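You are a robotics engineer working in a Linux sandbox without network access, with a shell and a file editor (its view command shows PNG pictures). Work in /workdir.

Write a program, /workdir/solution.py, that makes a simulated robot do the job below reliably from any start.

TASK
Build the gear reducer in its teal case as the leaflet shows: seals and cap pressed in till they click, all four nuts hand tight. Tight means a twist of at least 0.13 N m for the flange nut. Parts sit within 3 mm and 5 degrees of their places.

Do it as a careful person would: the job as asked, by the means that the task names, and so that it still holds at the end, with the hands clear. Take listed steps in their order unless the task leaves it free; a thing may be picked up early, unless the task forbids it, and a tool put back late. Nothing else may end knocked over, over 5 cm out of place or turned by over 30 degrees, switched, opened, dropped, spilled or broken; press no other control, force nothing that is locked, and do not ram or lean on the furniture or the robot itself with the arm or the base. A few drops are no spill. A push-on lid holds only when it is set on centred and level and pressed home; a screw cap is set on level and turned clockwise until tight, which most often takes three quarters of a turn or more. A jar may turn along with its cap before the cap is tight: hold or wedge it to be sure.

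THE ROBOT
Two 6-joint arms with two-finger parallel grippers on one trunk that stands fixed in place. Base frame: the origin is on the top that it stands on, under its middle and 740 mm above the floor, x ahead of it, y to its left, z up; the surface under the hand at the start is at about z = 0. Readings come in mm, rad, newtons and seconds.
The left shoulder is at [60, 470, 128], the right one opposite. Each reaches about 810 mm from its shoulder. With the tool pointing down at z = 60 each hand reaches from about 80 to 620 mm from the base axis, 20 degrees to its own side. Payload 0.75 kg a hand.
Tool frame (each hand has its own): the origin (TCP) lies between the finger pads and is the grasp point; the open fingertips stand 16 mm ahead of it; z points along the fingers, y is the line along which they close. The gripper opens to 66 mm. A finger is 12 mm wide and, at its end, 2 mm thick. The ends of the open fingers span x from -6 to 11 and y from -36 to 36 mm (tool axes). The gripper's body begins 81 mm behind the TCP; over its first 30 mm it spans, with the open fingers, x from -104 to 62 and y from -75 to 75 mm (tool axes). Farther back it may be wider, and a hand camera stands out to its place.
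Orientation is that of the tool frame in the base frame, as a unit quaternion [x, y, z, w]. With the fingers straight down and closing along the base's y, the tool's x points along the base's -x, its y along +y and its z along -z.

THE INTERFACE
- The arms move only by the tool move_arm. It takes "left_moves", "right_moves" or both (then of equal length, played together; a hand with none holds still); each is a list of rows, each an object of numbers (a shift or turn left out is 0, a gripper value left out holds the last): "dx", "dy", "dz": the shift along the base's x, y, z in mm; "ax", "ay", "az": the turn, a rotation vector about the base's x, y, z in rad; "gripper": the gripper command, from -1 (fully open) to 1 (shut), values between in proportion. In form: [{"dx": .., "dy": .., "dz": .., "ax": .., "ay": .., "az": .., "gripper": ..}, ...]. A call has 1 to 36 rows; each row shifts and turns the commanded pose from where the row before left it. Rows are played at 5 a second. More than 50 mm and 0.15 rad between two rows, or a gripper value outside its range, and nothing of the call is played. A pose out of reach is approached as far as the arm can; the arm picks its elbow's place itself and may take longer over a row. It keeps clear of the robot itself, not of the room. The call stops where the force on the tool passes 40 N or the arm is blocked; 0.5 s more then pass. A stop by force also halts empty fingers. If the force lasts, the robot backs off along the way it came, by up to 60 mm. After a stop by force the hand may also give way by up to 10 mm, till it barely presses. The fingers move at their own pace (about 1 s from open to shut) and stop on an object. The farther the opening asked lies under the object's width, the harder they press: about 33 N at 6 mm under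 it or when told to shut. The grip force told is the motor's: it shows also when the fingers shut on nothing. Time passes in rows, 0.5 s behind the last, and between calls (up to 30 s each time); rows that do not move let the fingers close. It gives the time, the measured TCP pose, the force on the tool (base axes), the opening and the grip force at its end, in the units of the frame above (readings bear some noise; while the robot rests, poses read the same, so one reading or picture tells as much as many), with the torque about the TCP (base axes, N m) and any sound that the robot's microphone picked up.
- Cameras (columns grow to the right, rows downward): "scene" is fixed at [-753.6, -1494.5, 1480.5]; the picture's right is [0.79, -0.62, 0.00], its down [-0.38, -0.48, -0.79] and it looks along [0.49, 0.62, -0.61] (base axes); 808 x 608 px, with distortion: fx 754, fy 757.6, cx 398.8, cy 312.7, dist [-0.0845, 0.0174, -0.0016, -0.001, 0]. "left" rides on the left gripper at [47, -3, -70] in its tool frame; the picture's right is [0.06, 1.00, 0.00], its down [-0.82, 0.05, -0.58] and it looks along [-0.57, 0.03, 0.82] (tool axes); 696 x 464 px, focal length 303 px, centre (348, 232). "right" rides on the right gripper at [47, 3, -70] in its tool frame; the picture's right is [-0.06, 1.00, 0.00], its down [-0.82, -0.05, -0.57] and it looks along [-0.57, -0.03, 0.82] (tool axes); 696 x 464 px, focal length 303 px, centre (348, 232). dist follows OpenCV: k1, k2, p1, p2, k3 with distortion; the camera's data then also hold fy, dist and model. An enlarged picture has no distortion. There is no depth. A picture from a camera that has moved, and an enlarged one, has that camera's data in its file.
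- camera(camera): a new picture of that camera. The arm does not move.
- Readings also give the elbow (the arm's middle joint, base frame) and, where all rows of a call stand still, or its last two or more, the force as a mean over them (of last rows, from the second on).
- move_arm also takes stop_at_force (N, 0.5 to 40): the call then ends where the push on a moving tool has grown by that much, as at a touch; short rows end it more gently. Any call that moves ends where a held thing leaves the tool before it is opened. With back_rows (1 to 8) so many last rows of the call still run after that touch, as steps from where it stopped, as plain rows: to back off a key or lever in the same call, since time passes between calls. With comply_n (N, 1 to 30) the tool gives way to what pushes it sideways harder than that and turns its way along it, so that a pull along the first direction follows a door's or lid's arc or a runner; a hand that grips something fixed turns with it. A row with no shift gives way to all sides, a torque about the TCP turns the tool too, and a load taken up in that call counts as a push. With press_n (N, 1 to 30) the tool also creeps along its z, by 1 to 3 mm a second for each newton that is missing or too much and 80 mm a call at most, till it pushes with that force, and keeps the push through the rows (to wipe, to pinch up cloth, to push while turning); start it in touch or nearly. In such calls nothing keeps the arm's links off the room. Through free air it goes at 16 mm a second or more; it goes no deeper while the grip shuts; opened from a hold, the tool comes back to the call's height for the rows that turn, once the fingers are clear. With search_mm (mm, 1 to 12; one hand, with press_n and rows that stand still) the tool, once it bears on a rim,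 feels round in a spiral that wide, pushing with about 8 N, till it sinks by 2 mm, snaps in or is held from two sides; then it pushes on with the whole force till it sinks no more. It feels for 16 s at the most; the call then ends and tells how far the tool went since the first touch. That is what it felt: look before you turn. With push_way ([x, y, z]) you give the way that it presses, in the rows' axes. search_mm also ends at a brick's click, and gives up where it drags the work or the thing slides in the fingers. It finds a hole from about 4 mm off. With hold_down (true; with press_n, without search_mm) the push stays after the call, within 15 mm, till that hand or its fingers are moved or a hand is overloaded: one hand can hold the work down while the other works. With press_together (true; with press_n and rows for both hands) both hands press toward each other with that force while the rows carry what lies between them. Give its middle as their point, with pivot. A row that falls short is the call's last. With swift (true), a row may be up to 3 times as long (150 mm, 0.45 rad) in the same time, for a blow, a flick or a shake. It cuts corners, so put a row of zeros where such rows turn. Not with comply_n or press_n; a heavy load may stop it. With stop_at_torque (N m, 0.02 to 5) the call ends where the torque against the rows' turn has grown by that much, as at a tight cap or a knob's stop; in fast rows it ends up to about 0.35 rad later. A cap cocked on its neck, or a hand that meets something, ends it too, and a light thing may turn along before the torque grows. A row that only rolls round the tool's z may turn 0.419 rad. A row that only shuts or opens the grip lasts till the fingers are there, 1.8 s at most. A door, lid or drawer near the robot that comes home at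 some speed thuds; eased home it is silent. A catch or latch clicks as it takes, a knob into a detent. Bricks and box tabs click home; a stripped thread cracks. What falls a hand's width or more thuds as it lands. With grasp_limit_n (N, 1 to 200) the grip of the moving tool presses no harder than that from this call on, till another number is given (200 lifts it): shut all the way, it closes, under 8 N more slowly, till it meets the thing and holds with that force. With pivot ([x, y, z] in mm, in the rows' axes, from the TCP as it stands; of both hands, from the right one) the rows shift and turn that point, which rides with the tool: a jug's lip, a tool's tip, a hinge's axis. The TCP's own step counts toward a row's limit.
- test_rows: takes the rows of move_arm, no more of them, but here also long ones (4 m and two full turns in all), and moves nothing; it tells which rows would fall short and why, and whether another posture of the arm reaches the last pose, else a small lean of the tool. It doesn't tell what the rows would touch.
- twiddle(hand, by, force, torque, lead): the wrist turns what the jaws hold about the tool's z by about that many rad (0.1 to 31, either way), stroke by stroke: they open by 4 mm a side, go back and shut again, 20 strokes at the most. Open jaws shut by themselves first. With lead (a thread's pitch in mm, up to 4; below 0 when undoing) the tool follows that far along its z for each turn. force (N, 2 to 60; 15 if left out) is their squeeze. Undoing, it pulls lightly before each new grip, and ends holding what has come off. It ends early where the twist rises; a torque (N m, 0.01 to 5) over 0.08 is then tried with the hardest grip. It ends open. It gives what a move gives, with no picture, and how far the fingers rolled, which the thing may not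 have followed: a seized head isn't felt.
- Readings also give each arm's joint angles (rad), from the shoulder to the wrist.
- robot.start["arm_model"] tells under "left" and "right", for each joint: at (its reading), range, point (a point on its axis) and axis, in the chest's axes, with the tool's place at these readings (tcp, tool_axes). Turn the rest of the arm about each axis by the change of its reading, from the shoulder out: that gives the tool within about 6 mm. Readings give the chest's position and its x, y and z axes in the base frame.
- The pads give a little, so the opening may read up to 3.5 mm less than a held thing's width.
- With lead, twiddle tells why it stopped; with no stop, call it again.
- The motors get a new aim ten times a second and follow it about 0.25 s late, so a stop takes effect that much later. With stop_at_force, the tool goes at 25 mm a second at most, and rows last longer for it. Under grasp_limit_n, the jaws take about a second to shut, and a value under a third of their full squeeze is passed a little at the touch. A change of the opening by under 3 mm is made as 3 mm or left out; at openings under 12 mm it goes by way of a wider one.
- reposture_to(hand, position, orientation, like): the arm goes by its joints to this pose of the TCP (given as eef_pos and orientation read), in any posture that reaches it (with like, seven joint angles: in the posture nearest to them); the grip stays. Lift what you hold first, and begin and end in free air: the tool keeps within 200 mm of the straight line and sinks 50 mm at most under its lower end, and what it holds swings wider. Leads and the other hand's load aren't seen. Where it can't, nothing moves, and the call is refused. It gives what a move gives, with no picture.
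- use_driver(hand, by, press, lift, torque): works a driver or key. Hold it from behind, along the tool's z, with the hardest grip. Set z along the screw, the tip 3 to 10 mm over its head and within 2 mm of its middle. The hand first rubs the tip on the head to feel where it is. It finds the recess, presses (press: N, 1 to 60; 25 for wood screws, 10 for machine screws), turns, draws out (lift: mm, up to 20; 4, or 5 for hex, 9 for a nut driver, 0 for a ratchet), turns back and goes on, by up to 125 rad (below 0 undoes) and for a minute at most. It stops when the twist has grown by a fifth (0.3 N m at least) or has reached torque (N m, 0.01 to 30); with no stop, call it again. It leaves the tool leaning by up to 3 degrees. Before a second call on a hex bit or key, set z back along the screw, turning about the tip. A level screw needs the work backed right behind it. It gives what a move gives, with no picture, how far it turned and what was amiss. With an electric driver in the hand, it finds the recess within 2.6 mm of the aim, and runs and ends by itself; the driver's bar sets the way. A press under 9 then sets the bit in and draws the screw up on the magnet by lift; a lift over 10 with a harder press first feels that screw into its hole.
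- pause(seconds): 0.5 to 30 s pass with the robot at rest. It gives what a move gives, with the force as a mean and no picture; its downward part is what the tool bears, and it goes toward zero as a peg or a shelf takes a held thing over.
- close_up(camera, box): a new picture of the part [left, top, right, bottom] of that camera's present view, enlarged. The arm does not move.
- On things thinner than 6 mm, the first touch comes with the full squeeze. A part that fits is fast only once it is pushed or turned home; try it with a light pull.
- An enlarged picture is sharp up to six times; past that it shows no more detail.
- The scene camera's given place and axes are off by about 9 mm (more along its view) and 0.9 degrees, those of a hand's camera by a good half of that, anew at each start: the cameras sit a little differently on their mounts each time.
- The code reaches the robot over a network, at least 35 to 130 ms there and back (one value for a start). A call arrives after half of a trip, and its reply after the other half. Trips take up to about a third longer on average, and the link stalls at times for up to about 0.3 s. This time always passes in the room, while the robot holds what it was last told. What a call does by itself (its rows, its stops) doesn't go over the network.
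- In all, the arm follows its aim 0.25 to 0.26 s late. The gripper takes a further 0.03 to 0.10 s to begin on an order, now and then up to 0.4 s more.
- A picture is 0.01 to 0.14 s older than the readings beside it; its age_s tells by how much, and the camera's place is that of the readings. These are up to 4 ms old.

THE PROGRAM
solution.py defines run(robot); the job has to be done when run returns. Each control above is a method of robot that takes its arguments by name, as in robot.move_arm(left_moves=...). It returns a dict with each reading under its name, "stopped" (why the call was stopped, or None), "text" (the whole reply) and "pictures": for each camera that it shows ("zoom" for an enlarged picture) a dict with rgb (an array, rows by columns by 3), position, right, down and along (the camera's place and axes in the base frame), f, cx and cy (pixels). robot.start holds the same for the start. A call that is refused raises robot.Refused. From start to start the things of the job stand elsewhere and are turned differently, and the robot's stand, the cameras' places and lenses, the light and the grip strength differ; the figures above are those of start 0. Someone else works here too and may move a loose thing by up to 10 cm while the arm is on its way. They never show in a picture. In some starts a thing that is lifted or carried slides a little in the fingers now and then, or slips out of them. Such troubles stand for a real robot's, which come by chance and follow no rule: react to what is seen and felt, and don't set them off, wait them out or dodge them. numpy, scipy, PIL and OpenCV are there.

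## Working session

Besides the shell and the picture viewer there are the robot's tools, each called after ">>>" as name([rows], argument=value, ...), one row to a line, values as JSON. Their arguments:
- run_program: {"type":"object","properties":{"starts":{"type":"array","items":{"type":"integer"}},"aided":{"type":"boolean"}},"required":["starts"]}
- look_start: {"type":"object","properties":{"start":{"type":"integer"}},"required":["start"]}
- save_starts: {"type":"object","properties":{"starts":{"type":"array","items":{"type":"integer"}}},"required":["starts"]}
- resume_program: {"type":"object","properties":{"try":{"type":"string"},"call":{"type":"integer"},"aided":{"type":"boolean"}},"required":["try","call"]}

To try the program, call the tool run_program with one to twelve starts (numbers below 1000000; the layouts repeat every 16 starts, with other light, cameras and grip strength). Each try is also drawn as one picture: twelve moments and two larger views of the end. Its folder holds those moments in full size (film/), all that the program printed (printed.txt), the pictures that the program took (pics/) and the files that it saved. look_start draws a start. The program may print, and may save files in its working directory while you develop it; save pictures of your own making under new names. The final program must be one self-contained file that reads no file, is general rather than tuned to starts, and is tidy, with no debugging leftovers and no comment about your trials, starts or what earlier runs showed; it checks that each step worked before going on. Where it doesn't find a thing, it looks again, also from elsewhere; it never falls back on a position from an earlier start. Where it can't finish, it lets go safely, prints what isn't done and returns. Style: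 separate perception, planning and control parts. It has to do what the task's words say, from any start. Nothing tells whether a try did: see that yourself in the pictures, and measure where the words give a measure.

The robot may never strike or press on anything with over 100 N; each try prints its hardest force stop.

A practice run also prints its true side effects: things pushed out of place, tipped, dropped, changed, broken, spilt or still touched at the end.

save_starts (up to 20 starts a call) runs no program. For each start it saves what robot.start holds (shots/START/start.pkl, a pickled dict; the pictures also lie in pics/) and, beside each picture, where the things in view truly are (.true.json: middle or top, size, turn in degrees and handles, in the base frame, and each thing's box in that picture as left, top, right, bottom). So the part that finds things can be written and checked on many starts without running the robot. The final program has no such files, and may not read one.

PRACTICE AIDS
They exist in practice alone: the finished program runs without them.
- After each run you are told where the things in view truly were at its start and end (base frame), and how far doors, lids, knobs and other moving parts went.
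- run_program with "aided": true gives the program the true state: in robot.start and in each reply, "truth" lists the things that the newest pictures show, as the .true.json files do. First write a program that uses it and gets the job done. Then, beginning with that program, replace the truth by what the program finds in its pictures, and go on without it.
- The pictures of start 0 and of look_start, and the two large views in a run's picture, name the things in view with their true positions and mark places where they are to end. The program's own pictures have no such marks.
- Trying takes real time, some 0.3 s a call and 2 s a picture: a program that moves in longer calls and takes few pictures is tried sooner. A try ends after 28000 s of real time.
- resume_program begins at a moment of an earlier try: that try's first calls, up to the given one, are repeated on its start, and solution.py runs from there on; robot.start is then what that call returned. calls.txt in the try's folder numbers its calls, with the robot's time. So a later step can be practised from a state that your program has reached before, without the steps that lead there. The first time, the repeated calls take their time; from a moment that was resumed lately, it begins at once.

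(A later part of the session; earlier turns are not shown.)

```bash
cd /workdir; cat src/d_shapes.py src/d_zparts.py
```

```text
# ======================================================================================
# GEOMETRY: the case and the hand
# ======================================================================================

# The case's frame lies on the table under the layshaft, with y towards the input shaft.
OUTPUT, LAY, INPUT = -58.0, 0.0, 48.0
PLATE_TOP, FLOOR, RIM, STUD_TOP = 8.07, 23.87, 67.2, 103.0
PLATE = np.array([[-83.4, -134.3, 0], [83.4, -134.3, 0], [83.4, 108, 0], [-83.4, 108, 0]])
INSIDE, OUTSIDE = Oval(-57.73, 51.36, 47.77, 37.08), Oval(-57.73, 57.72, 47.77, 44.4)
STUDS = np.array([[-63.65, -57.6], [63.65, -57.6], [-50.85, 43.95], [50.85, 43.95]])
POCKETS = {OUTPUT: 24.37, LAY: 18.12, INPUT: 18.12}


def from_studs(points):
    return np.linalg.norm(points[..., None, :2] - STUDS, axis=-1).min(-1)


def in_case_wall(points):
    studs = from_studs(points)
    wall = (INSIDE.distance(points) > 0) & (OUTSIDE.distance(points) < 0) | (studs < 11)
    return wall & (points[..., 2] < RIM - 0.5) | (studs < 5) & (points[..., 2] < STUD_TOP)


def plate_outline(eye):
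    pieces = []
    for start, end in zip(PLATE, np.roll(PLATE, -1, 0)):
        outward, count = np.cross(unit(end - start), Z), int(length(end - start) / 6)
        foot = segment(start, end, outward, BRIGHTER, count // 2)
        pieces += [segment(start + PLATE_TOP * Z, end + PLATE_TOP * Z, outward, WARMER, count), foot[foot.faces(eye, 0.25)]]
    return Outline.join(pieces)


def rim_outline():
    outside = OUTSIDE.outline(RIM, LESS_RED)
    pieces = [INSIDE.outline(RIM, REDDER), outside[from_studs(outside.points) > 18]]
    for stud in STUDS:
        outward = 0 if stud[0] > 0 else np.pi
        pieces.append(arc(11.12, RIM, LESS_RED, 8, stud, (outward - 1.4, outward + 1.4)))
    return Outline.join(pieces)


def empty_case(eye):
    pockets = [arc(radius, FLOOR, REDDER, 36, (0, y)) for y, radius in POCKETS.items()]
    outline = Outline.join(pockets + [rim_outline(), plate_outline(eye)])
    return outline[in_sight(outline.points, eye, in_case_wall)]


# A finger in the tool's frame, with y counted from its pad: the corners of its tip and of its root.
TIP, PAD = 16.0, 3.0
FINGER = np.array([[8.3, 0, TIP], [-1.7, 0, TIP], [8.3, 1.57, TIP], [-15.7, 3.94, -20], [13.6, 22.3, -20]])


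def finger_outline(opening):
    pieces = []
    for side in (1, -1):
        near, far, back, far_root, near_root = (FINGER + opening / 2 * Y) * (1, side, 1)
        pieces += [segment(near, far, -side * Y, BRIGHTER, 14),
                   segment(far + 0.05 * (far_root - far), far_root, -side * Y, BRIGHTER, 20),
                   segment(back + 0.03 * (near_root - back), back + 0.6 * (near_root - back), X + Z, BRIGHTER, 20),
                   segment(near + 0.5 * side * Y, near + 1.3 * side * Y, X + Z, BRIGHTER, 3)]
    return Outline.join(pieces)


def finger_hulls(opening):
    """Corners of the two fingers as far back as the camera sees them."""
    corners = np.vstack([FINGER, [[-1.7, 1.6, TIP], [11, 0, -45], [17, 40, -50], [-24, 4, -45], [-26, 42, -50]]])
    return [(corners + opening / 2 * Y) * (1, side, 1) for side in (1, -1)]

# ======================================================================================
# GEOMETRY: the parts
# ======================================================================================


class Prism:
    """An upright piece of a thing, between the heights low and high."""

    def distance(self, points, footed=False):
        """Signed distance from the piece. A footed piece reaches down to the table."""
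        along = points[..., 2] - self.high
        return from_block(self.across(points), along if footed else np.maximum(along, self.low - points[..., 2]))

    def corners(self):
        return np.vstack([self.border() + z * Z for z in (self.low, self.high)])


@dataclass
class Tube(Prism):
    """A round piece. A drawn tube's flanks belong to the part's outline."""
    inner: float
    outer: float
    low: float
    high: float
    centre: tuple = (0.0, 0.0)
    drawn: bool = True

    def across(self, points):
        radius = np.hypot(points[..., 0] - self.centre[0], points[..., 1] - self.centre[1])
        return np.maximum(radius - self.outer, self.inner - radius if self.inner else -np.inf)

    def border(self):
        return arc(self.outer, 0, ANY, 24, self.centre).points


@dataclass
class Block(Prism):
    half: tuple
    low: float
    high: float
    centre: tuple = (0.0, 0.0)
    drawn = False

    def across(self, points):
        return from_block(*np.moveaxis(abs(points[..., :2] - self.centre) - self.half, -1, 0))

    def border(self):
        return np.c_[np.array([[1, 1], [-1, 1], [-1, -1], [1, -1]]) * self.half + self.centre, np.zeros(4)]


@dataclass
class Wall(Prism):
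    """A piece that follows the case's wall."""
    low: float
    high: float
    drawn = False

    def across(self, points):
        return np.maximum(OUTSIDE.distance(points), -INSIDE.distance(points))

    def border(self):
        return OUTSIDE.outline(0, ANY, 8).points


@dataclass
class Grip:
    """Where the pads close on a part: between two heights, on something of this width."""
    width: float
    low: float
    high: float
    aside: float = 0.0          # how far the pads' middle lies off the centre, along their line
    centre: tuple = (0.0, 0.0)
    facings: tuple = ()         # in the part's frame; any will do if none is given
    room: float = 7.0           # the gap on each side before the fingers close
    toll: float = 0.0           # how much less it is liked than the usual grip


@dataclass(eq=False)
class Part:
    """A kind of thing. Its frame lies in its underside, on its axis."""
    name: str
    pieces: list
    edges: list = ()
    grips: list = ()
    swatches: list = ()         # (colour, points) as seen from above
    fold: int = 0               # how often its outline repeats in a turn; 0 if it is round
    tumbles: tuple = ()         # the angles at which it lies when it has fallen over
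    matt: bool = False          # whether its sides look darker than its top

    def __post_init__(self):
        self.hull = np.vstack([piece.corners() for piece in self.pieces])
        self.height = float(self.hull[:, 2].max())
        self.radius = float(np.hypot(*self.hull[:, :2].T).max())

    def distance(self, points, footed=False):
        return np.min([piece.distance(points, footed) for piece in self.pieces], axis=0)

    def resting(self, tilt, spin):
        """The part's pose on the table, with its top fallen by this tilt towards this direction."""
        axes = turn(spin * Z) @ turn(tilt * Y)
        return pose(-(self.hull @ axes[2]).min() * Z, axes)

    def __call__(self, eye):
        """The part's edges that an eye can see."""
        sides = [flanks(tube.outer, tube.low + 1, tube.high - 1, eye, ANY, int(tube.high - tube.low) // 2, tube.centre)
                 for tube in self.pieces if tube.drawn and tube.high - tube.low > 5]
        edges = Outline.join(self.edges)
        outline = Outline.join([edges.shaded(eye) if self.matt else edges] + sides)
        return outline[in_sight(outline.points, eye, lambda points: self.distance(points) < -0.4)]


def ring(radius, z, centre=(0, 0)):
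    return arc(radius, z, ANY, 12, centre).points


def grid(xs, ys, z):
    return np.array([[x, y, z] for x in xs for y in ys], float)


def teeth(count, root, tip, z):
    """The tooth flanks on a gear's face, with a gap on the x axis."""
    pieces = []
    for angle in (np.arange(count) + 0.5) * 2 * np.pi / count:
        for side in (1, -1):
            pieces.append(segment([root + 0.8, 1.6 * side, z], [tip - 0.5, 0.7 * side, z], side * Y, ANY, 2)
                          .placed(pose(axes=turn(angle * Z))))
    return Outline.join(pieces)


def hexagon(across, z):
    sides = [segment([across / 2, -across * 0.25, z], [across / 2, across * 0.25, z], X, ANY, 6)]
    return Outline.join([sides[0].placed(pose(axes=turn(k * np.pi / 3 * Z))) for k in range(6)])


def bearing(name, bore, inner_ring, outer_ring, outer, height):
    wall = outer - np.sqrt(bore ** 2 - 6 ** 2)
    return Part(name, [Tube(bore, outer, 0, height, drawn=False)],
                [arc(inner_ring, height - 0.45, REDDER), arc(outer_ring, height - 0.45, LESS_RED, 60),
                 arc(outer, height - 0.6, ANY, 30), arc(bore, height - 0.6, ANY, 20)],
                [Grip(2 * outer, height - 6, height)]
                + [Grip(wall, height - 5, height, side * (outer - wall / 2), room=bore / 2, toll=6) for side in (1, -1)],
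                [("red", ring((inner_ring + outer_ring) / 2, height)), ("not red", ring(bore - 3, height)),
                 ("table", ring(outer + 9, 0))])


def seal(name, bore, outer):
    return Part(name, [Tube(bore, outer, 0, 8)],
                [arc(outer, 7, ANY, 60), arc(outer, 0.8, ANY, 60), arc(bore, 7, ANY, 30), arc(bore, 0.8, ANY, 30)],
                [Grip(2 * outer, 3, 8)],
                [("black", ring(outer - 5, 8)), ("not black", ring(bore - 5, 4)), ("table", ring(outer + 7, 0))])


SMALL_BEARING = bearing("small bearing", 7.55, 10.1, 15.05, 17.5, 11)
LARGE_BEARING = bearing("large bearing", 12.55, 15.25, 20.65, 23.5, 12)
SMALL_SEAL, LARGE_SEAL = seal("small seal", 7.65, 19), seal("large seal", 12.65, 25)

CAP = Part("cap", [Tube(0, 19, 0, 8)], [arc(19, 7, ANY, 60), arc(19, 0.6, LESS_YELLOW, 60)], [Grip(38, 3, 8)],
           [("yellow", ring(14, 8)), ("not rough", ring(5, 8)), ("table", ring(26, 0))])

SLEEVE = Part("sleeve", [Tube(12.7, 16.1, 0, 16.5, drawn=False)],
              [arc(16.1, 15.7, ANY, 60), arc(12.7, 15.7, ANY, 50), arc(16.1, 0.5, ANY, 30)], [Grip(32.2, 6, 16.5)],
              [("rough", ring(14.5, 14)), ("dim", ring(7, 8)), ("not rough", ring(2, 8)), ("table", ring(26, 0))])

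NUT = Part("nut", [Tube(5.2, 10.4, 0, 2.5), Tube(5.2, 8.5, 2.5, 12, drawn=False)],
           [hexagon(16.4, 11.6), arc(5.9, 11.6, BRIGHTER, 30), arc(10.55, 1.8, ANY, 40)],
           [Grip(17, 4, 12, facings=tuple(np.pi / 6 + np.arange(6) * np.pi / 3))],
           [("grey", ring(7, 12)), ("rough", ring(5, 12)), ("dim", ring(1.5, 12)), ("table", ring(19, 0))], fold=6)

KEY = Outline.join([segment([14.5, -2.2, 33], [14.5, 2.2, 33], X, ANY, 8)]
                   + [segment([12.5, 2.65 * side, 33], [14.2, 2.65 * side, 33], side * Y, ANY, 8) for side in (1, -1)]
                   + [segment([14.55, 2.65 * side, 18], [14.55, 2.65 * side, 31], side * Y, ANY, 8) for side in (1, -1)])
HOLLOW_SHAFT = Part("hollow shaft", [Tube(8, 12.25, 14, 88), Tube(8, 15.5, 11.5, 14), Tube(8, 12.25, 0, 11.5)],
                    [arc(7.85, 86.8, BRIGHTER, 40), arc(12.25, 86.7, ANY, 50), arc(15.5, 13.4, ANY, 50), arc(12.25, 1, ANY, 30)],
                    [Grip(24.5, 68, 88), Grip(24.5, 60, 70, toll=8)],
                    [("rough", ring(9, 88)), ("grey", ring(10, 88)), ("dim", ring(3, 88)), ("not table", ring(5, 70)), ("not table", ring(14, 12))],
                    tumbles=(rad(92.5),))

PINION = Part("input pinion",
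              [Tube(0, 7.25, 57.5, 104), Tube(0, 10, 48, 57.5), Tube(0, 11.5, 30, 48, drawn=False),
               Tube(0, 10, 10.5, 30), Tube(0, 7.25, 0, 10.5), Tube(14.5, 15.8, 30, 48)],
              [arc(7.25, 103.2, ANY, 30), arc(10, 56.7, ANY, 30), arc(10, 48, ANY, 20), arc(10, 11.2, ANY, 20),
               arc(7.25, 1, ANY, 20), teeth(14, 11.5, 16, 48)],
              [Grip(14.5, 82, 104), Grip(14.5, 66, 76, toll=8)],
              [("grey", ring(3, 104)), ("not grey", ring(22, 104)), ("rough", ring(13, 48)), ("grey", ring(12, 48)),
               ("not rough", ring(27, 42))],
              fold=14, tumbles=(rad(98),))

LAYSHAFT = Part("layshaft",
                [Tube(0, 7.25, 57.5, 68), Tube(0, 10, 46, 57.5), Tube(0, 33, 34, 46, drawn=False), Tube(0, 15, 13, 34),
                 Tube(0, 10, 10.5, 13), Tube(0, 7.25, 0, 10.5), Tube(35, 35.8, 34, 46)],
                [arc(7.25, 66.8, ANY, 24), arc(9.7, 57.4, ANY, 24), arc(27, 45.7, BRIGHTER, 60), arc(13, 45.7, ANY, 30),
                 arc(7.25, 1, ANY, 20), teeth(34, 31.3, 35.8, 45.7)],
                [Grip(20, 47.5, 57.5), Grip(14.5, 59.5, 68, toll=8)],
                [("grey", ring(21, 46)), ("rough", ring(34, 44)), ("table", ring(50, 30))], fold=34, tumbles=(rad(50),))

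KEYWAY = Outline.join([segment([16.2, -3.3, 26], [16.2, 3.3, 26], X, ANY, 10)]
                      + [segment([13, 3.9 * side, 26], [15.8, 3.9 * side, 26], side * Y, ANY, 6) for side in (1, -1)])
WHEEL = Part("wheel", [Tube(12.6, 19.2, 0, 26, drawn=False), Tube(12.6, 45.5, 0, 9, drawn=False), Tube(36.2, 45.5, 0, 12)],
             [arc(13.1, 26, ANY, 40, span=(0.4, 2 * np.pi - 0.4)), arc(18.9, 26, ANY, 50), arc(36.2, 12, ANY, 80),
              arc(41.1, 12, ANY, 44, span=(-np.pi / 44, 87 * np.pi / 44)), teeth(44, 40.7, 45, 12)],
             [Grip(38.4, 14.5, 26)],
             [("bronze", ring(29, 12)), ("rough", ring(43, 12)), ("dim", ring(5, 20)), ("table", ring(56, 0))],
             fold=44)

def between_ears(oval, z):
    outline = oval.outline(z, ANY)
    return outline[from_studs(outline.points) > 17]


# For each boss of the cover: its place and the radii of its opening, its mouth and its outside.
BOSSES = [(-57.75, 17.0, 25.55, 28.45), (0.0, 11.5, 19.15, 22.85), (47.7, 11.5, 19.15, 22.85)]
EAR_TOP, BOSS_TOP = 16.0, 23.0
COVER_SIDE = between_ears(Oval(-57.6, 58.05, 47.55, 44.2), 6.3)
COVER = Part("cover",
             [Tube(mouth, outer, 6, BOSS_TOP, (0, y), drawn=False) for y, _, mouth, outer in BOSSES]
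             + [Tube(5.5, 10.9, 0, EAR_TOP, tuple(stud), drawn=False) for stud in STUDS]
             + [Tube(opening, radius, 0, 6, (0, y), drawn=False) for (y, opening, _, _), radius in zip(BOSSES, (57.5, 50, 44))],
             [arc(mouth, BOSS_TOP, DARKER, 36, (0, y)).as_hole() for y, _, mouth, _ in BOSSES]
             + [arc(outer, BOSS_TOP, DARKER, 36, (0, y)) for y, _, _, outer in BOSSES]
             + [arc(5.43, EAR_TOP, ANY, 20, stud).as_hole() for stud in STUDS]
             + [arc(10.85, EAR_TOP, ANY, 24, stud) for stud in STUDS] + [COVER_SIDE],
             [Grip(45.6, 9, 23, facings=(np.pi / 2, -np.pi / 2), room=6)],
             [("teal", OUTSIDE.grown(-6).outline(4, ANY, 4).points), ("not teal", COVER_SIDE.points[::6] * (1.15, 1.07, 0)),
              ("teal", np.vstack([ring(8, 14, stud)[::2] for stud in STUDS]))], fold=1, matt=True)

GASKET = Part("gasket",
              [Tube(5.6, 11.3, 0, 2, tuple(stud)) for stud in STUDS] + [Wall(0, 2)],
              [between_ears(Oval(-57.1, 58.25, 47.73, 44.4), 2), Oval(-57.66, 50.72, 48.4, 36.6).outline(2, ANY).as_hole()]
              + [arc(5.42, 2, ANY, 24, stud).as_hole() for stud in STUDS]
              + [arc(11.48, 2, ANY, 16, stud, np.pi * (stud[0] < 0) + np.array([-1.3, 1.3])) for stud in STUDS],
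              [Grip(7.5, low, 2, centre=(side * 46.9, 4.0), toll=toll,
                    facings=(side * OUTSIDE.taper + np.pi / 2, side * OUTSIDE.taper - np.pi / 2))
               for low, toll in ((-3, 0), (0.1, 20)) for side in (1, -1)],
              [("green", OUTSIDE.grown(-3.3).outline(2, ANY, 6).points + 5 * Z), ("not green", ring(25, 7)),
               ("green", np.vstack([ring(8, 7, stud)[::2] for stud in STUDS]))], fold=1, matt=True)

CASE = Part("case",
            [Block((83.4, 121.15), 0, PLATE_TOP, (0, -13.15)), Wall(0, RIM)]
            + [Tube(0, 11.1, 0, RIM, tuple(stud), drawn=False) for stud in STUDS]
            + [Tube(0, 4.9, RIM, STUD_TOP, tuple(stud)) for stud in STUDS],
            [arc(radius, FLOOR, REDDER, 36, (0, y)) for y, radius in POCKETS.items()] + [rim_outline()])
MAST = Part("mast", [Tube(0, 55, 0, 40), Tube(0, 35, 0, 600)])
PEDESTAL = Part("arm's foot", [Tube(0, 108, 0, 22), Tube(0, 65, 0, 170)])
RACK_FLOOR = 4.0
RACK = Part("rack", [Block((27, 103), 0, 14)], fold=2,
            swatches=[("pale", grid((-18, 18), range(-90, 91, 20), 12)), ("not pale", grid((-34, 34), range(-90, 91, 20), 12)),
                      ("not pale", grid((-15, 0, 15), (-112, 112), 12))])
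TRAY = Part("tray", [Block((80, 78), 0, 3, (0, -13))] + [Block((80, 4), 0, 10, (0, y)) for y in (-85, -11, 59)])
LEAFLET = Part("leaflet", [Block((60, 213), 0, 20 + 40 * k, (60 + 18 * k, 0)) for k in range(7)], fold=1,
               swatches=[("pale", grid((4,), range(-200, 201, 25), 6)), ("not table", grid((20, 40), range(-200, 201, 50), 30)),
                         ("table", grid((-8,), range(-200, 201, 25), 0)), ("table", grid((0, 12), (-226, 226), 0))])


@dataclass(eq=False)
class Item:
    """A thing and where it is."""
    part: Part
    pose: np.ndarray

    @property
    def place(self):
        return self.pose[:3, 3]

    @property
    def hull(self):
        return carry(self.pose, self.part.hull)

    @property
    def footprint(self):
        return cv2.convexHull(self.hull[:, :2].astype(np.float32))

    @property
    def upright(self):
        return lean_of(self.pose) < rad(20)

    def distance(self, points, footed=False):
        return self.part.distance(carry(inverse(self.pose), points), footed and self.upright)

    def outline(self, eye):
        return self.part(carry(inverse(self.pose), eye)).placed(self.pose)


class Bench:
    """Everything on the table."""

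    def __init__(self, case, fixtures):
        self.case, self.fixtures, self.loose, self.fitted = Item(CASE, case), fixtures, [], []
        self.bare_spots = []        # (place, radius) of patches of bare table

    def things(self, ignore=()):
        return [item for item in [self.case] + self.fixtures + self.fitted + self.loose if item not in ignore]

    def fitted_one(self, part):
        return next((item for item in self.fitted if item.part is part), None)

    def on_case(self, item):
        return item.place[2] > PLATE_TOP + 4 and self.case.part.pieces[0].across(carry(inverse(self.case.pose), item.place)) < 0

    def grounds(self, part, frame):
        """The heights of what a part may rest on at this place."""
        if part is GASKET:
            return TRAY.height, 0.0
        in_rack = any(item.part is RACK and item.distance(frame[:3, 3], footed=True) < -8 for item in self.fixtures)
        return (RACK_FLOOR if in_rack and part.tumbles and lean_of(frame) < rad(20) else 0.0,)

    def has_room_for(self, item):
        """Whether a part's place is not taken by something else."""
        bearers = (TRAY,) if item.part is GASKET else (RACK,) if item.place[2] > 0 and item.upright else ()
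        own = item.footprint
        others = [other.footprint for other in self.things([item]) if other.part not in bearers]
        return all(cv2.intersectConvexConvex(own, other)[0] < 0.3 * min(cv2.contourArea(own), cv2.contourArea(other))
                   for other in others)

    def free_spots(self, item):
        """Places on the table with room around them for a part."""
        radius = item.part.radius + 22
        clearance = self.clearance([item], radius)
        return [place for place, bare in self.bare_spots if bare > item.part.radius and clearance(place[None]) >= radius]

    def clearance(self, ignore=(), enough=12.0):
        """A function that tells how near points come to anything on their way down from above."""
        boxes = [(item, item.hull[:, :2].min(0) - enough, item.hull.max(0) + enough) for item in self.things(ignore)]

        def nearest(points):
            least, low, high = enough, points.min(0), points.max(0)
            for item, start, end in boxes:
                if (high[:2] > start).all() and (low < end).all():
                    near = points[(points[:, :2] > start).all(1) & (points < end).all(1)]
                    least = min(least, item.distance(near, footed=True).min(initial=enough))
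            return least
        return nearest

    def covers(self, points, eye, ignore=()):
        """Whether the case or its parts stand between points and an eye."""
        items = [item for item in [self.case] + self.fitted if item not in ignore]

        def solid(probes):
            inside = np.zeros(probes.shape[:-1], bool)
            for item in items:
                near = ((probes > item.hull.min(0)) & (probes < item.hull.max(0))).all(-1)
                inside[near] |= item.distance(probes[near]) < -0.4
            return inside
        return ~in_sight(points, eye, solid)

    def uncovered(self, item):
        """The shape of a fitted part without the edges that the rest of the assembly covers."""
        def shape(eye):
            outline = item.part(eye)
            return outline[~self.covers(carry(item.pose, outline.points), carry(item.pose, eye), ignore=[item])]
        return shape

    def assembly(self, eye):
        """The edges of the case and its parts that an eye sees, as a shape in the case's frame."""
        into_case = inverse(self.case.pose)
        outline = Outline.join([item.outline(eye) for item in [self.case] + self.fitted])
        closed = RIM + 3.5 if self.fitted_one(COVER) else RIM + 0.5 if self.fitted_one(GASKET) else 0
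        outline = Outline.join([outline[outline.points[:, 2] > closed],
                                plate_outline(carry(into_case, eye)).placed(self.case.pose)])
        outline = outline[~self.covers(outline.points, eye)].placed(into_case)
        return lambda _eye: outline
```

```bash
cd /workdir; cat src/b_edges.py src/c_arm.py src/e_vision.py src/f_calibration.py
```

```text
# ======================================================================================
# GEOMETRY: outlines
# ======================================================================================

# How the colour changes when an edge is crossed outward, as weights on log brightness,
# log red/green and log green/blue. ANY stands for a change of any kind.
BRIGHTER, DARKER = (1.0, 0, 0), (-1.0, 0, 0)
REDDER, LESS_RED = (0, 1.0, 0), (0, -1.0, 0)
WARMER, LESS_YELLOW = (0, 0.8, 1.2), (0, 0, -1.0)
ANY = (0, 0, 0)


@dataclass
class Outline:
    """Edge points of a shape with the edge's direction, the way across it and the colour change."""
    points: np.ndarray
    along: np.ndarray
    across: np.ndarray
    cue: np.ndarray

    def __getitem__(self, keep):
        return Outline(self.points[keep], self.along[keep], self.across[keep], self.cue[keep])

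    def __len__(self):
        return len(self.points)

    def placed(self, frame):
        axes = frame[:3, :3].T
        return Outline(carry(frame, self.points), self.along @ axes, self.across @ axes, self.cue)

    def as_hole(self):
        return Outline(self.points, self.along, -self.across, self.cue)

    def faces(self, eye, least=0.0):
        """Which points have their outward side turned to the eye."""
        return (unit(eye - self.points) * self.across).sum(1) > least

    def shaded(self, eye):
        """The edges of a top face: those that face the eye border on a dark side."""
        return Outline(self.points, self.along, self.across, np.where(self.faces(eye)[:, None], DARKER, self.cue))

    @staticmethod
    def join(pieces):
        return Outline(*(np.vstack([getattr(piece, name) for piece in pieces])
                         for name in ("points", "along", "across", "cue")))


def arc(radius, z, cue, count=40, centre=(0, 0), span=(0, 2 * np.pi)):
    outward = radial(span[0] + (np.arange(count) + 0.5) / count * (span[1] - span[0]))
    return Outline(np.r_[centre, z] + radius * outward, np.cross(Z, outward), outward, np.tile(cue, (count, 1)))


def segment(start, end, across, cue, count):
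    start, end = np.asarray(start, float), np.asarray(end, float)
    points = start + ((np.arange(count) + 0.5) / count)[:, None] * (end - start)
    return Outline(points, *(np.tile(row, (count, 1)).astype(float) for row in (unit(end - start), across, cue)))


def flanks(radius, low, high, eye, cue, count, centre=(0, 0)):
    """The two lines that bound an upright cylinder as the eye sees it."""
    towards = eye[:2] - centre
    half = np.arccos(min(1.0, radius / length(towards)))
    lines = []
    for outward in radial(heading(towards) + np.array([half, -half])):
        foot = np.r_[centre, 0] + radius * outward
        lines.append(segment(foot + low * Z, foot + high * Z, outward, cue, count))
    return Outline.join(lines)[np.full(2 * count, half > 0.3)]


@dataclass
class Oval:
    """The hull of two circles on the y axis."""
    y_large: float
    r_large: float
    y_small: float
    r_small: float

    @property
    def taper(self):
        return np.arcsin((self.r_large - self.r_small) / (self.y_small - self.y_large))

    def grown(self, by):
        return Oval(self.y_large, self.r_large + by, self.y_small, self.r_small + by)

    def distance(self, points):
        """Signed distance from the oval, seen from above."""
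        x, y = abs(points[..., 0]), points[..., 1]
        nearest = np.clip(y - x * np.tan(self.taper), self.y_large, self.y_small)
        return np.hypot(x, y - nearest) - self.r_large + (nearest - self.y_large) * np.sin(self.taper)

    def outline(self, z, cue, count=24):
        taper = self.taper
        pieces = [arc(self.r_large, z, cue, 2 * count, (0, self.y_large), (np.pi - taper, 2 * np.pi + taper)),
                  arc(self.r_small, z, cue, 3 * count // 2, (0, self.y_small), (taper, np.pi - taper))]
        for outward in radial([taper, np.pi - taper]):
            pieces.append(segment([0, self.y_large, z] + self.r_large * outward,
                                  [0, self.y_small, z] + self.r_small * outward, outward, cue, count))
        return Outline.join(pieces)


def from_block(across, along):
    """The signed distance from a prism, given those from its side and from its ends."""
    return np.hypot(np.maximum(across, 0), np.maximum(along, 0)) + np.minimum(np.maximum(across, along), 0)


SIGHT_STEPS = np.cumsum(1.5 * 1.07 ** np.arange(27))


def in_sight(points, eye, solid):
    """Whether the lines from points to the eye miss a solid, given as a test on points."""
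    return ~solid(points[:, None] + SIGHT_STEPS[:, None] * unit(eye - points)[:, None]).any(1)

# ======================================================================================
# GEOMETRY: the arm
# ======================================================================================

JOINTS = [0, 1, 3, 4, 5, 6]


class Kinematics:
    """An arm's joints: waist, shoulder, elbow, forearm roll, wrist pitch and wrist roll."""

    def __init__(self, model, chest):
        points, angles = np.array(model["point"]) + chest, model["at"]
        self.shoulder, elbow, wrist = points[1], points[3], points[5]
        upper = elbow - self.shoulder
        self.upper, self.fore, self.hand = length(upper), length(wrist - elbow), length(model["tcp"] + chest - wrist)
        self.crook = np.arctan2(upper @ radial(heading(wrist - self.shoulder)), upper[2]) - angles[1]
        self.low, self.high = np.array(model["range"])[JOINTS].T

    def chain(self, q):
        """The tool's pose, each joint's axis and a point on each axis."""
        waist = turn(q[0] * Z)
        forearm = waist @ turn((q[1] + q[2]) * Y)
        rolled = forearm @ turn(q[3] * Z)
        tool = rolled @ turn(q[4] * Y) @ turn(q[5] * Z)
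        elbow = self.shoulder + self.upper * waist @ [np.sin(q[1] + self.crook), 0, np.cos(q[1] + self.crook)]
        wrist = elbow + self.fore * forearm[:, 2]
        axes = np.array([Z, waist[:, 1], waist[:, 1], forearm[:, 2], rolled[:, 1], tool[:, 2]])
        points = np.array([self.shoulder, self.shoulder, elbow, wrist, wrist, wrist])
        return pose(wrist + self.hand * tool[:, 2], tool), axes, points

    def tool(self, q):
        return self.chain(q)[0]

    def jacobian(self, q):
        tool, axes, points = self.chain(q)
        return np.c_[np.cross(axes, tool[:3, 3] - points), axes].T

    def with_joints_held(self, q, held_at, held, point):
        """Joint angles that put a point of the tool where q puts it, while some joints stay behind."""
        slopes = np.diag([1, 1, 1, 25, 25, 25]) @ moved_origin(self.tool(q)[:3, :3] @ point) @ self.jacobian(q)
        step = np.where(held, held_at - q, 0)
        if not held.all():
            step[~held] = np.linalg.lstsq(slopes[:, ~held], -slopes @ step, rcond=None)[0]
        return q + step

    def stretch(self, tool):
        """How much of the arm's length a pose leaves unused."""
        return self.upper + self.fore - length(tool[:3, 3] - self.hand * tool[:3, 2] - self.shoulder)

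    def solve(self, tool):
        """Joint angles for a pose, elbow up. A pose too far away gives the arm at full stretch."""
        way = tool[:3, 3] - self.hand * tool[:3, 2] - self.shoulder
        span = min(length(way), self.upper + self.fore - 0.01)
        slope = np.arctan2(np.hypot(way[0], way[1]), way[2])
        upper = slope - np.arccos((span ** 2 + self.upper ** 2 - self.fore ** 2) / (2 * span * self.upper))
        fore = slope + np.arccos((span ** 2 + self.fore ** 2 - self.upper ** 2) / (2 * span * self.fore))
        rest = (turn(heading(way) * Z) @ turn(fore * Y)).T @ tool[:3, :3]
        return np.array([heading(way), upper - self.crook, fore - upper + self.crook, heading(rest[:, 2]),
                         np.arccos(np.clip(rest[2, 2], -1, 1)), np.arctan2(rest[2, 1], -rest[2, 0])])

# ======================================================================================
# PERCEPTION: pictures and edge fitting
# ======================================================================================


class View:
    """A picture with its camera. 'read' is the camera's pose as read, 'pose' the best estimate."""

    def __init__(self, picture, side=None, tool_read=None, opening=None):
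        self.side, self.tool_read, self.tool, self.opening = side, tool_read, tool_read, opening
        self.rgb = picture["rgb"]
        self.f, self.centre = picture["f"], np.array([picture["cx"], picture["cy"]], float)
        axes = np.array([picture["right"], picture["down"], picture["along"]], float).T
        self.read = pose(picture["position"], Rotation.from_matrix(axes).as_matrix())
        self.pose = self.read
        logs = np.log(cv2.GaussianBlur(self.rgb.astype(np.float32), (0, 0), 0.7) + 12)
        self.cues = logs @ np.float32([[1 / 3, 1, 0], [1 / 3, -1, 1], [1 / 3, 0, -1]])
        self.hidden = np.zeros(self.rgb.shape[:2], np.uint8)

    @property
    def eye(self):
        return self.pose[:3, 3]

    def depth(self, points):
        return (points - self.eye) @ self.pose[:3, 2]

    def project(self, points):
        local = (np.asarray(points, float) - self.eye) @ self.pose[:3, :3]
        return local[..., :2] / np.maximum(local[..., 2:], 1.0) * self.f + self.centre

    def ray(self, pixels):
        flat = (np.asarray(pixels, float) - self.centre) / self.f
        return np.concatenate([flat, np.ones(flat.shape[:-1] + (1,))], -1) @ self.pose[:3, :3].T

    def on_level(self, pixels, z):
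        rays = self.ray(pixels)
        return self.eye + rays * (z - self.eye[2]) / np.minimum(rays[..., 2:], -1e-3)

    def sample(self, pixels, image=None):
        pixels = np.asarray(pixels, np.float32)
        flat = pixels.reshape(-1, 2)
        padded = np.pad(flat, ((0, -len(flat) % 1024 + 1024), (0, 0))).reshape(-1, 1024, 2)
        image = self.cues if image is None else image
        values = cv2.remap(image, padded, None, cv2.INTER_LINEAR, borderMode=cv2.BORDER_REPLICATE)
        return values.reshape((-1,) + image.shape[2:])[:len(flat)].reshape(pixels.shape[:-1] + image.shape[2:])

    def shows(self, pixels, hidden=None):
        height, width = self.hidden.shape
        inside = ((pixels > 3) & (pixels < (width - 4, height - 4))).all(-1)
        return inside & (self.sample(pixels, self.hidden if hidden is None else hidden) == 0)

    def hide(self, points, margin=3):
        """Marks the hull of these points as covered by something near."""
        points = points[self.depth(points) > 5]
        if len(points) > 2:
            hull = cv2.convexHull(np.clip(self.project(points), -20000, 20000).astype(np.int32))
            cv2.fillPoly(self.hidden, [hull], 255)
            cv2.polylines(self.hidden, [hull], True, 255, 2 * margin + 1)

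    def normals(self, outline):
        """Pixels of an outline's points and the outward directions across it in the picture."""
        pixels = self.project(outline.points)
        along = unit(self.project(outline.points + 0.1 * outline.along) - pixels)
        normals = along[:, ::-1] * (1, -1)
        outward = self.project(outline.points + 0.1 * outline.across) - pixels
        return pixels, normals * np.where((outward * normals).sum(1) < 0, -1, 1)[:, None]


def side_by_side(left, right):
    """Two neighbouring enlargements as one picture of even exposure."""
    gain = np.median((left["rgb"][:, -1] + 1.0) / (right["rgb"][:, 0] + 1.0), axis=0)
    return dict(left, rgb=np.hstack([left["rgb"], np.clip(right["rgb"] * gain, 0, 255).astype(np.uint8)]))


def edge_strength(change, cue):
    """How strongly colour changes look like the edges that their cues describe."""
    vague = ~cue.any(-1)
    size = np.sqrt(((change * np.float32([0.7, 1.5, 1.5])) ** 2).sum(-1))
    return np.where(vague, size, (change * cue).sum(-1))


def find_edges(view, outline, reach, faint):
    """Looks across an outline for its edges. Gives pixels, normals, offsets and which were found."""
    pixels, normals = view.normals(outline)
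    pitch = max(0.5, reach / 14)
    gap = max(1, int(round(1.0 / pitch)))
    offsets = np.arange(-np.ceil(reach / pitch) - gap, np.ceil(reach / pitch) + gap + 1) * pitch
    across = pixels[:, None] + offsets[None, :, None] * normals[:, None]
    sideways = normals[:, None, ::-1] * (1.2, -1.2)
    strips = sum(view.sample(across + k * sideways) for k in (-1, 0, 1)) / 3
    strength = edge_strength(strips[:, 2 * gap:] - strips[:, :-2 * gap], outline.cue[:, None])
    offsets = offsets[gap:-gap]
    peak = np.zeros(strength.shape, bool)
    peak[:, 1:-1] = (strength[:, 1:-1] >= strength[:, 2:]) & (strength[:, 1:-1] > strength[:, :-2])
    merit = np.sqrt(np.maximum(strength, 0)) * peak * (1 - 0.4 * (offsets / reach) ** 2)
    rows, best = np.arange(len(outline)), np.clip(merit.argmax(1), 1, len(offsets) - 2)
    before, at, after = (strength[rows, best + k] for k in (-1, 0, 1))
    fine = np.clip(0.5 * (before - after) / np.minimum(before - 2 * at + after, -1e-6), -1, 1)
    found = peak[rows, best] & (at > faint)
    return pixels, normals, offsets[best] + fine * pitch, found


@dataclass
class Fit:
    """A shape's pose in a picture, what the picture tells of it and how well the edges agree."""
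    pose: np.ndarray
    information: np.ndarray
    matched: int
    share: float

    def spread(self, prior):
        return np.linalg.inv(self.information + np.linalg.inv(prior))


def seen_outline(view, shape, frame):
    outline = shape(carry(inverse(frame), view.eye)).placed(frame)
    return outline[view.shows(view.project(outline.points)) & (view.depth(outline.points) > 10)]


def fit_shape(views, shape, guess, prior, reaches, start=None, faint=0.06):
    """Fits a shape (its outline as a function of the eye) to pictures. Reaches are in mm."""
    views = views if isinstance(views, list) else [views]
    frame, stiffness = guess if start is None else start, np.linalg.inv(prior)
    information, matched, total = np.zeros((6, 6)), 0, 0
    for reach in reaches:
        slopes, misses, grains, total = [], [], [], 0
        for view in views:
            outline = seen_outline(view, shape, frame)
            if len(outline) < 4:
                continue
            scale = view.f / np.median(view.depth(outline.points))
            window = max(2.0, reach * scale)
            pixels, normals, offsets, found = find_edges(view, outline, window, faint)
            points, flat = outline.points[found], (pixels[found] - view.centre) / view.f
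            gradient = np.c_[normals[found], -(normals[found] * flat).sum(1)] @ view.pose[:3, :3].T
            gradient *= view.f / view.depth(points)[:, None]
            slopes.append(np.c_[gradient, np.cross(points - frame[:3, 3], gradient)])
            misses.append(offsets[found])
            grains.append(np.tile([max(0.6, 0.12 * scale), window], (found.sum(), 1)))
            total += len(outline)
        if not total:
            return Fit(frame, np.zeros((6, 6)), 0, 0.0)
        slopes, misses, (grain, window) = np.vstack(slopes), np.concatenate(misses), np.vstack(grains).T
        pull, step = difference(guess, frame), np.zeros(6)
        for shrink in (0.7, 0.5, 0.35, 0.25, 0.2, 0.2):
            width = np.maximum(grain, window * shrink)
            weights = 1 / (1 + ((misses - slopes @ step) / width) ** 2) ** 2 / (2.5 * width) ** 2
            information = slopes.T @ (slopes * weights[:, None])
            step = np.linalg.solve(information + stiffness, slopes.T @ (weights * misses) + stiffness @ pull)
        matched = int((abs(misses - slopes @ step) < 1.6 * grain).sum())
        frame = nudged(frame, step)
    return Fit(frame, information, matched, matched / total)


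def edge_score(view, outline, pixels, normals, gap):
    """The mean edge strength along outlines drawn at these pixels (any leading axes)."""
    smooth = cv2.GaussianBlur(view.cues, (0, 0), 0.6 * gap)
    change = view.sample(pixels + gap * normals, smooth) - view.sample(pixels - gap * normals, smooth)
    return (np.clip(edge_strength(change, outline.cue), -0.3, 0.3) * view.shows(pixels)).mean(-1)


def mark_scores(view, mark, frames):
    """How sharply all the edges of a small mark show, for each of its possible poses."""
    gap = float(np.clip(0.3 * view.f / view.depth(frames[0][:3, 3]), 1, 2))
    pixels, normals = (np.array(column) for column in zip(*(view.normals(mark.placed(frame)) for frame in frames)))
    sharp = cv2.GaussianBlur(view.cues, (0, 0), 0.5 * gap) - cv2.GaussianBlur(view.cues, (0, 0), 3 * gap)
    change = view.sample(pixels + gap * normals, sharp) - view.sample(pixels - gap * normals, sharp)
    strength = np.minimum(edge_strength(change, mark.cue), 0.5) * view.shows(pixels)
    return np.exp(np.log(strength + 0.01).mean(-1))


def best_shifts(view, shape, frame, reach, pitch, count=1):
    """Slides a shape sideways to the line of sight, and gives the poses at which its edges match best."""
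    outline = seen_outline(view, shape, frame)
    if len(outline) < 8:
        return [frame]
    outline = outline[::max(1, len(outline) // 150)]
    depth = np.median(view.depth(outline.points))
    scale = view.f / depth
    pixels, normals = view.normals(outline)
    steps = np.arange(-reach, reach + 0.1, pitch) * scale
    grid = np.stack(np.meshgrid(steps, steps), -1)
    score = edge_score(view, outline, pixels + grid[:, :, None], normals, max(1.0, 0.8 * pitch * scale))
    score = np.where(score >= cv2.dilate(score.astype(np.float32), np.ones((5, 5))) - 1e-6, score, -1)
    order = np.argsort(-score.ravel())[:count]
    return [shifted(frame, view.pose[:3, :2] @ shift / scale) for shift in grid.reshape(-1, 2)[order]]


# ======================================================================================
# PERCEPTION: calibration
# ======================================================================================


class Calibration:
    """One Gaussian over each arm's reading errors, its camera's mount and the case's pose.

    An arm has 27 numbers: six joint offsets, a shift and a turn of the tool, a shift that grows
    with the tool's place, and a shift and a turn of the camera on the tool.
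    """
    ARM = np.r_[rad([0.8, 0.4, 0.4, 2.5, 1.8, 1.5]), [4.0] * 3, rad([0.3] * 3), [0.004] * 9, [5.0] * 3, rad([0.4] * 3)]
    CASE = np.r_[60.0, 60.0, 0.05, rad([0.02, 0.02, 20.0])]
    SPANS = {"left": slice(0, 27), "right": slice(27, 54)}
    MIDDLE = np.array([330.0, 0.0, 170.0])

    def __init__(self, arms):
        self.arms = arms
        self.scale = np.r_[self.ARM, self.ARM, self.CASE]
        self.state, self.covariance = np.zeros(60), np.diag(self.scale ** 2)
        self.rough_case = np.eye(4)

    def _numbers(self, side, state):
        return (self.state if state is None else state)[self.SPANS[side]]

    def case(self, state=None):
        return nudged(self.rough_case, (self.state if state is None else state)[54:])

    def tool(self, side, read, state=None):
        """Where a tool truly is when it is read at this pose."""
        arm, numbers = self.arms[side], self._numbers(side, state)
        q = arm.solve(read)
        step = difference(arm.tool(q + numbers[:6]), arm.tool(q)) + numbers[6:12]
        step[:3] += numbers[12:21].reshape(3, 3) @ (read[:3, 3] - self.MIDDLE)
        return nudged(read, step)

    def reading_for(self, side, tool):
        """What the tool's pose will read when it truly is at this pose."""
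        read = tool
        for _ in range(3):
            read = nudged(read, difference(tool, self.tool(side, read)))
        return read

    def mount(self, view, state=None):
        return nudged(inverse(view.tool_read) @ view.read, self._numbers(view.side, state)[21:])

    def camera(self, view, state=None):
        return self.tool(view.side, view.tool_read, state) @ self.mount(view, state)

    def place(self, view):
        """Gives a hand camera's view the best known poses, and marks what its fingers cover."""
        view.tool, view.pose = self.tool(view.side, view.tool_read), self.camera(view)
        view.hidden[:] = 0
        for corners in finger_hulls(view.opening):
            view.hide(carry(view.tool, corners), int(view.f / 60))
        return view

    def learn_case(self, view, fit):
        assumed = view.pose
        return self._learn(lambda state: assumed @ inverse(self.camera(view, state)) @ self.case(state),
                           fit, spread(0.2, 0.06))

    def learn_fingers(self, view, fit):
        assumed = view.pose
        return self._learn(lambda state: assumed @ inverse(self.mount(view, state)), fit, spread(0.3, 0.1))

    def _learn(self, predict, fit, floor):
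        """An iterated Kalman step. A fit that is far off the prediction is left out."""
        noise = fit.spread(spread(50, 20)) + floor
        state = self.state
        for _ in range(2):
            expected = predict(state)
            slopes = np.array([difference(predict(state + 0.01 * size * axis), expected) / (0.01 * size)
                               for size, axis in zip(self.scale, np.eye(60))]).T
            miss = difference(fit.pose, expected) + slopes @ (state - self.state)
            weight = np.linalg.inv(slopes @ self.covariance @ slopes.T + noise)
            gain = self.covariance @ slopes.T @ weight
            state = self.state + gain @ miss
        if miss @ weight @ miss > 45:
            return False
        self.state, self.covariance = state, self.covariance - gain @ slopes @ self.covariance
        return True
```

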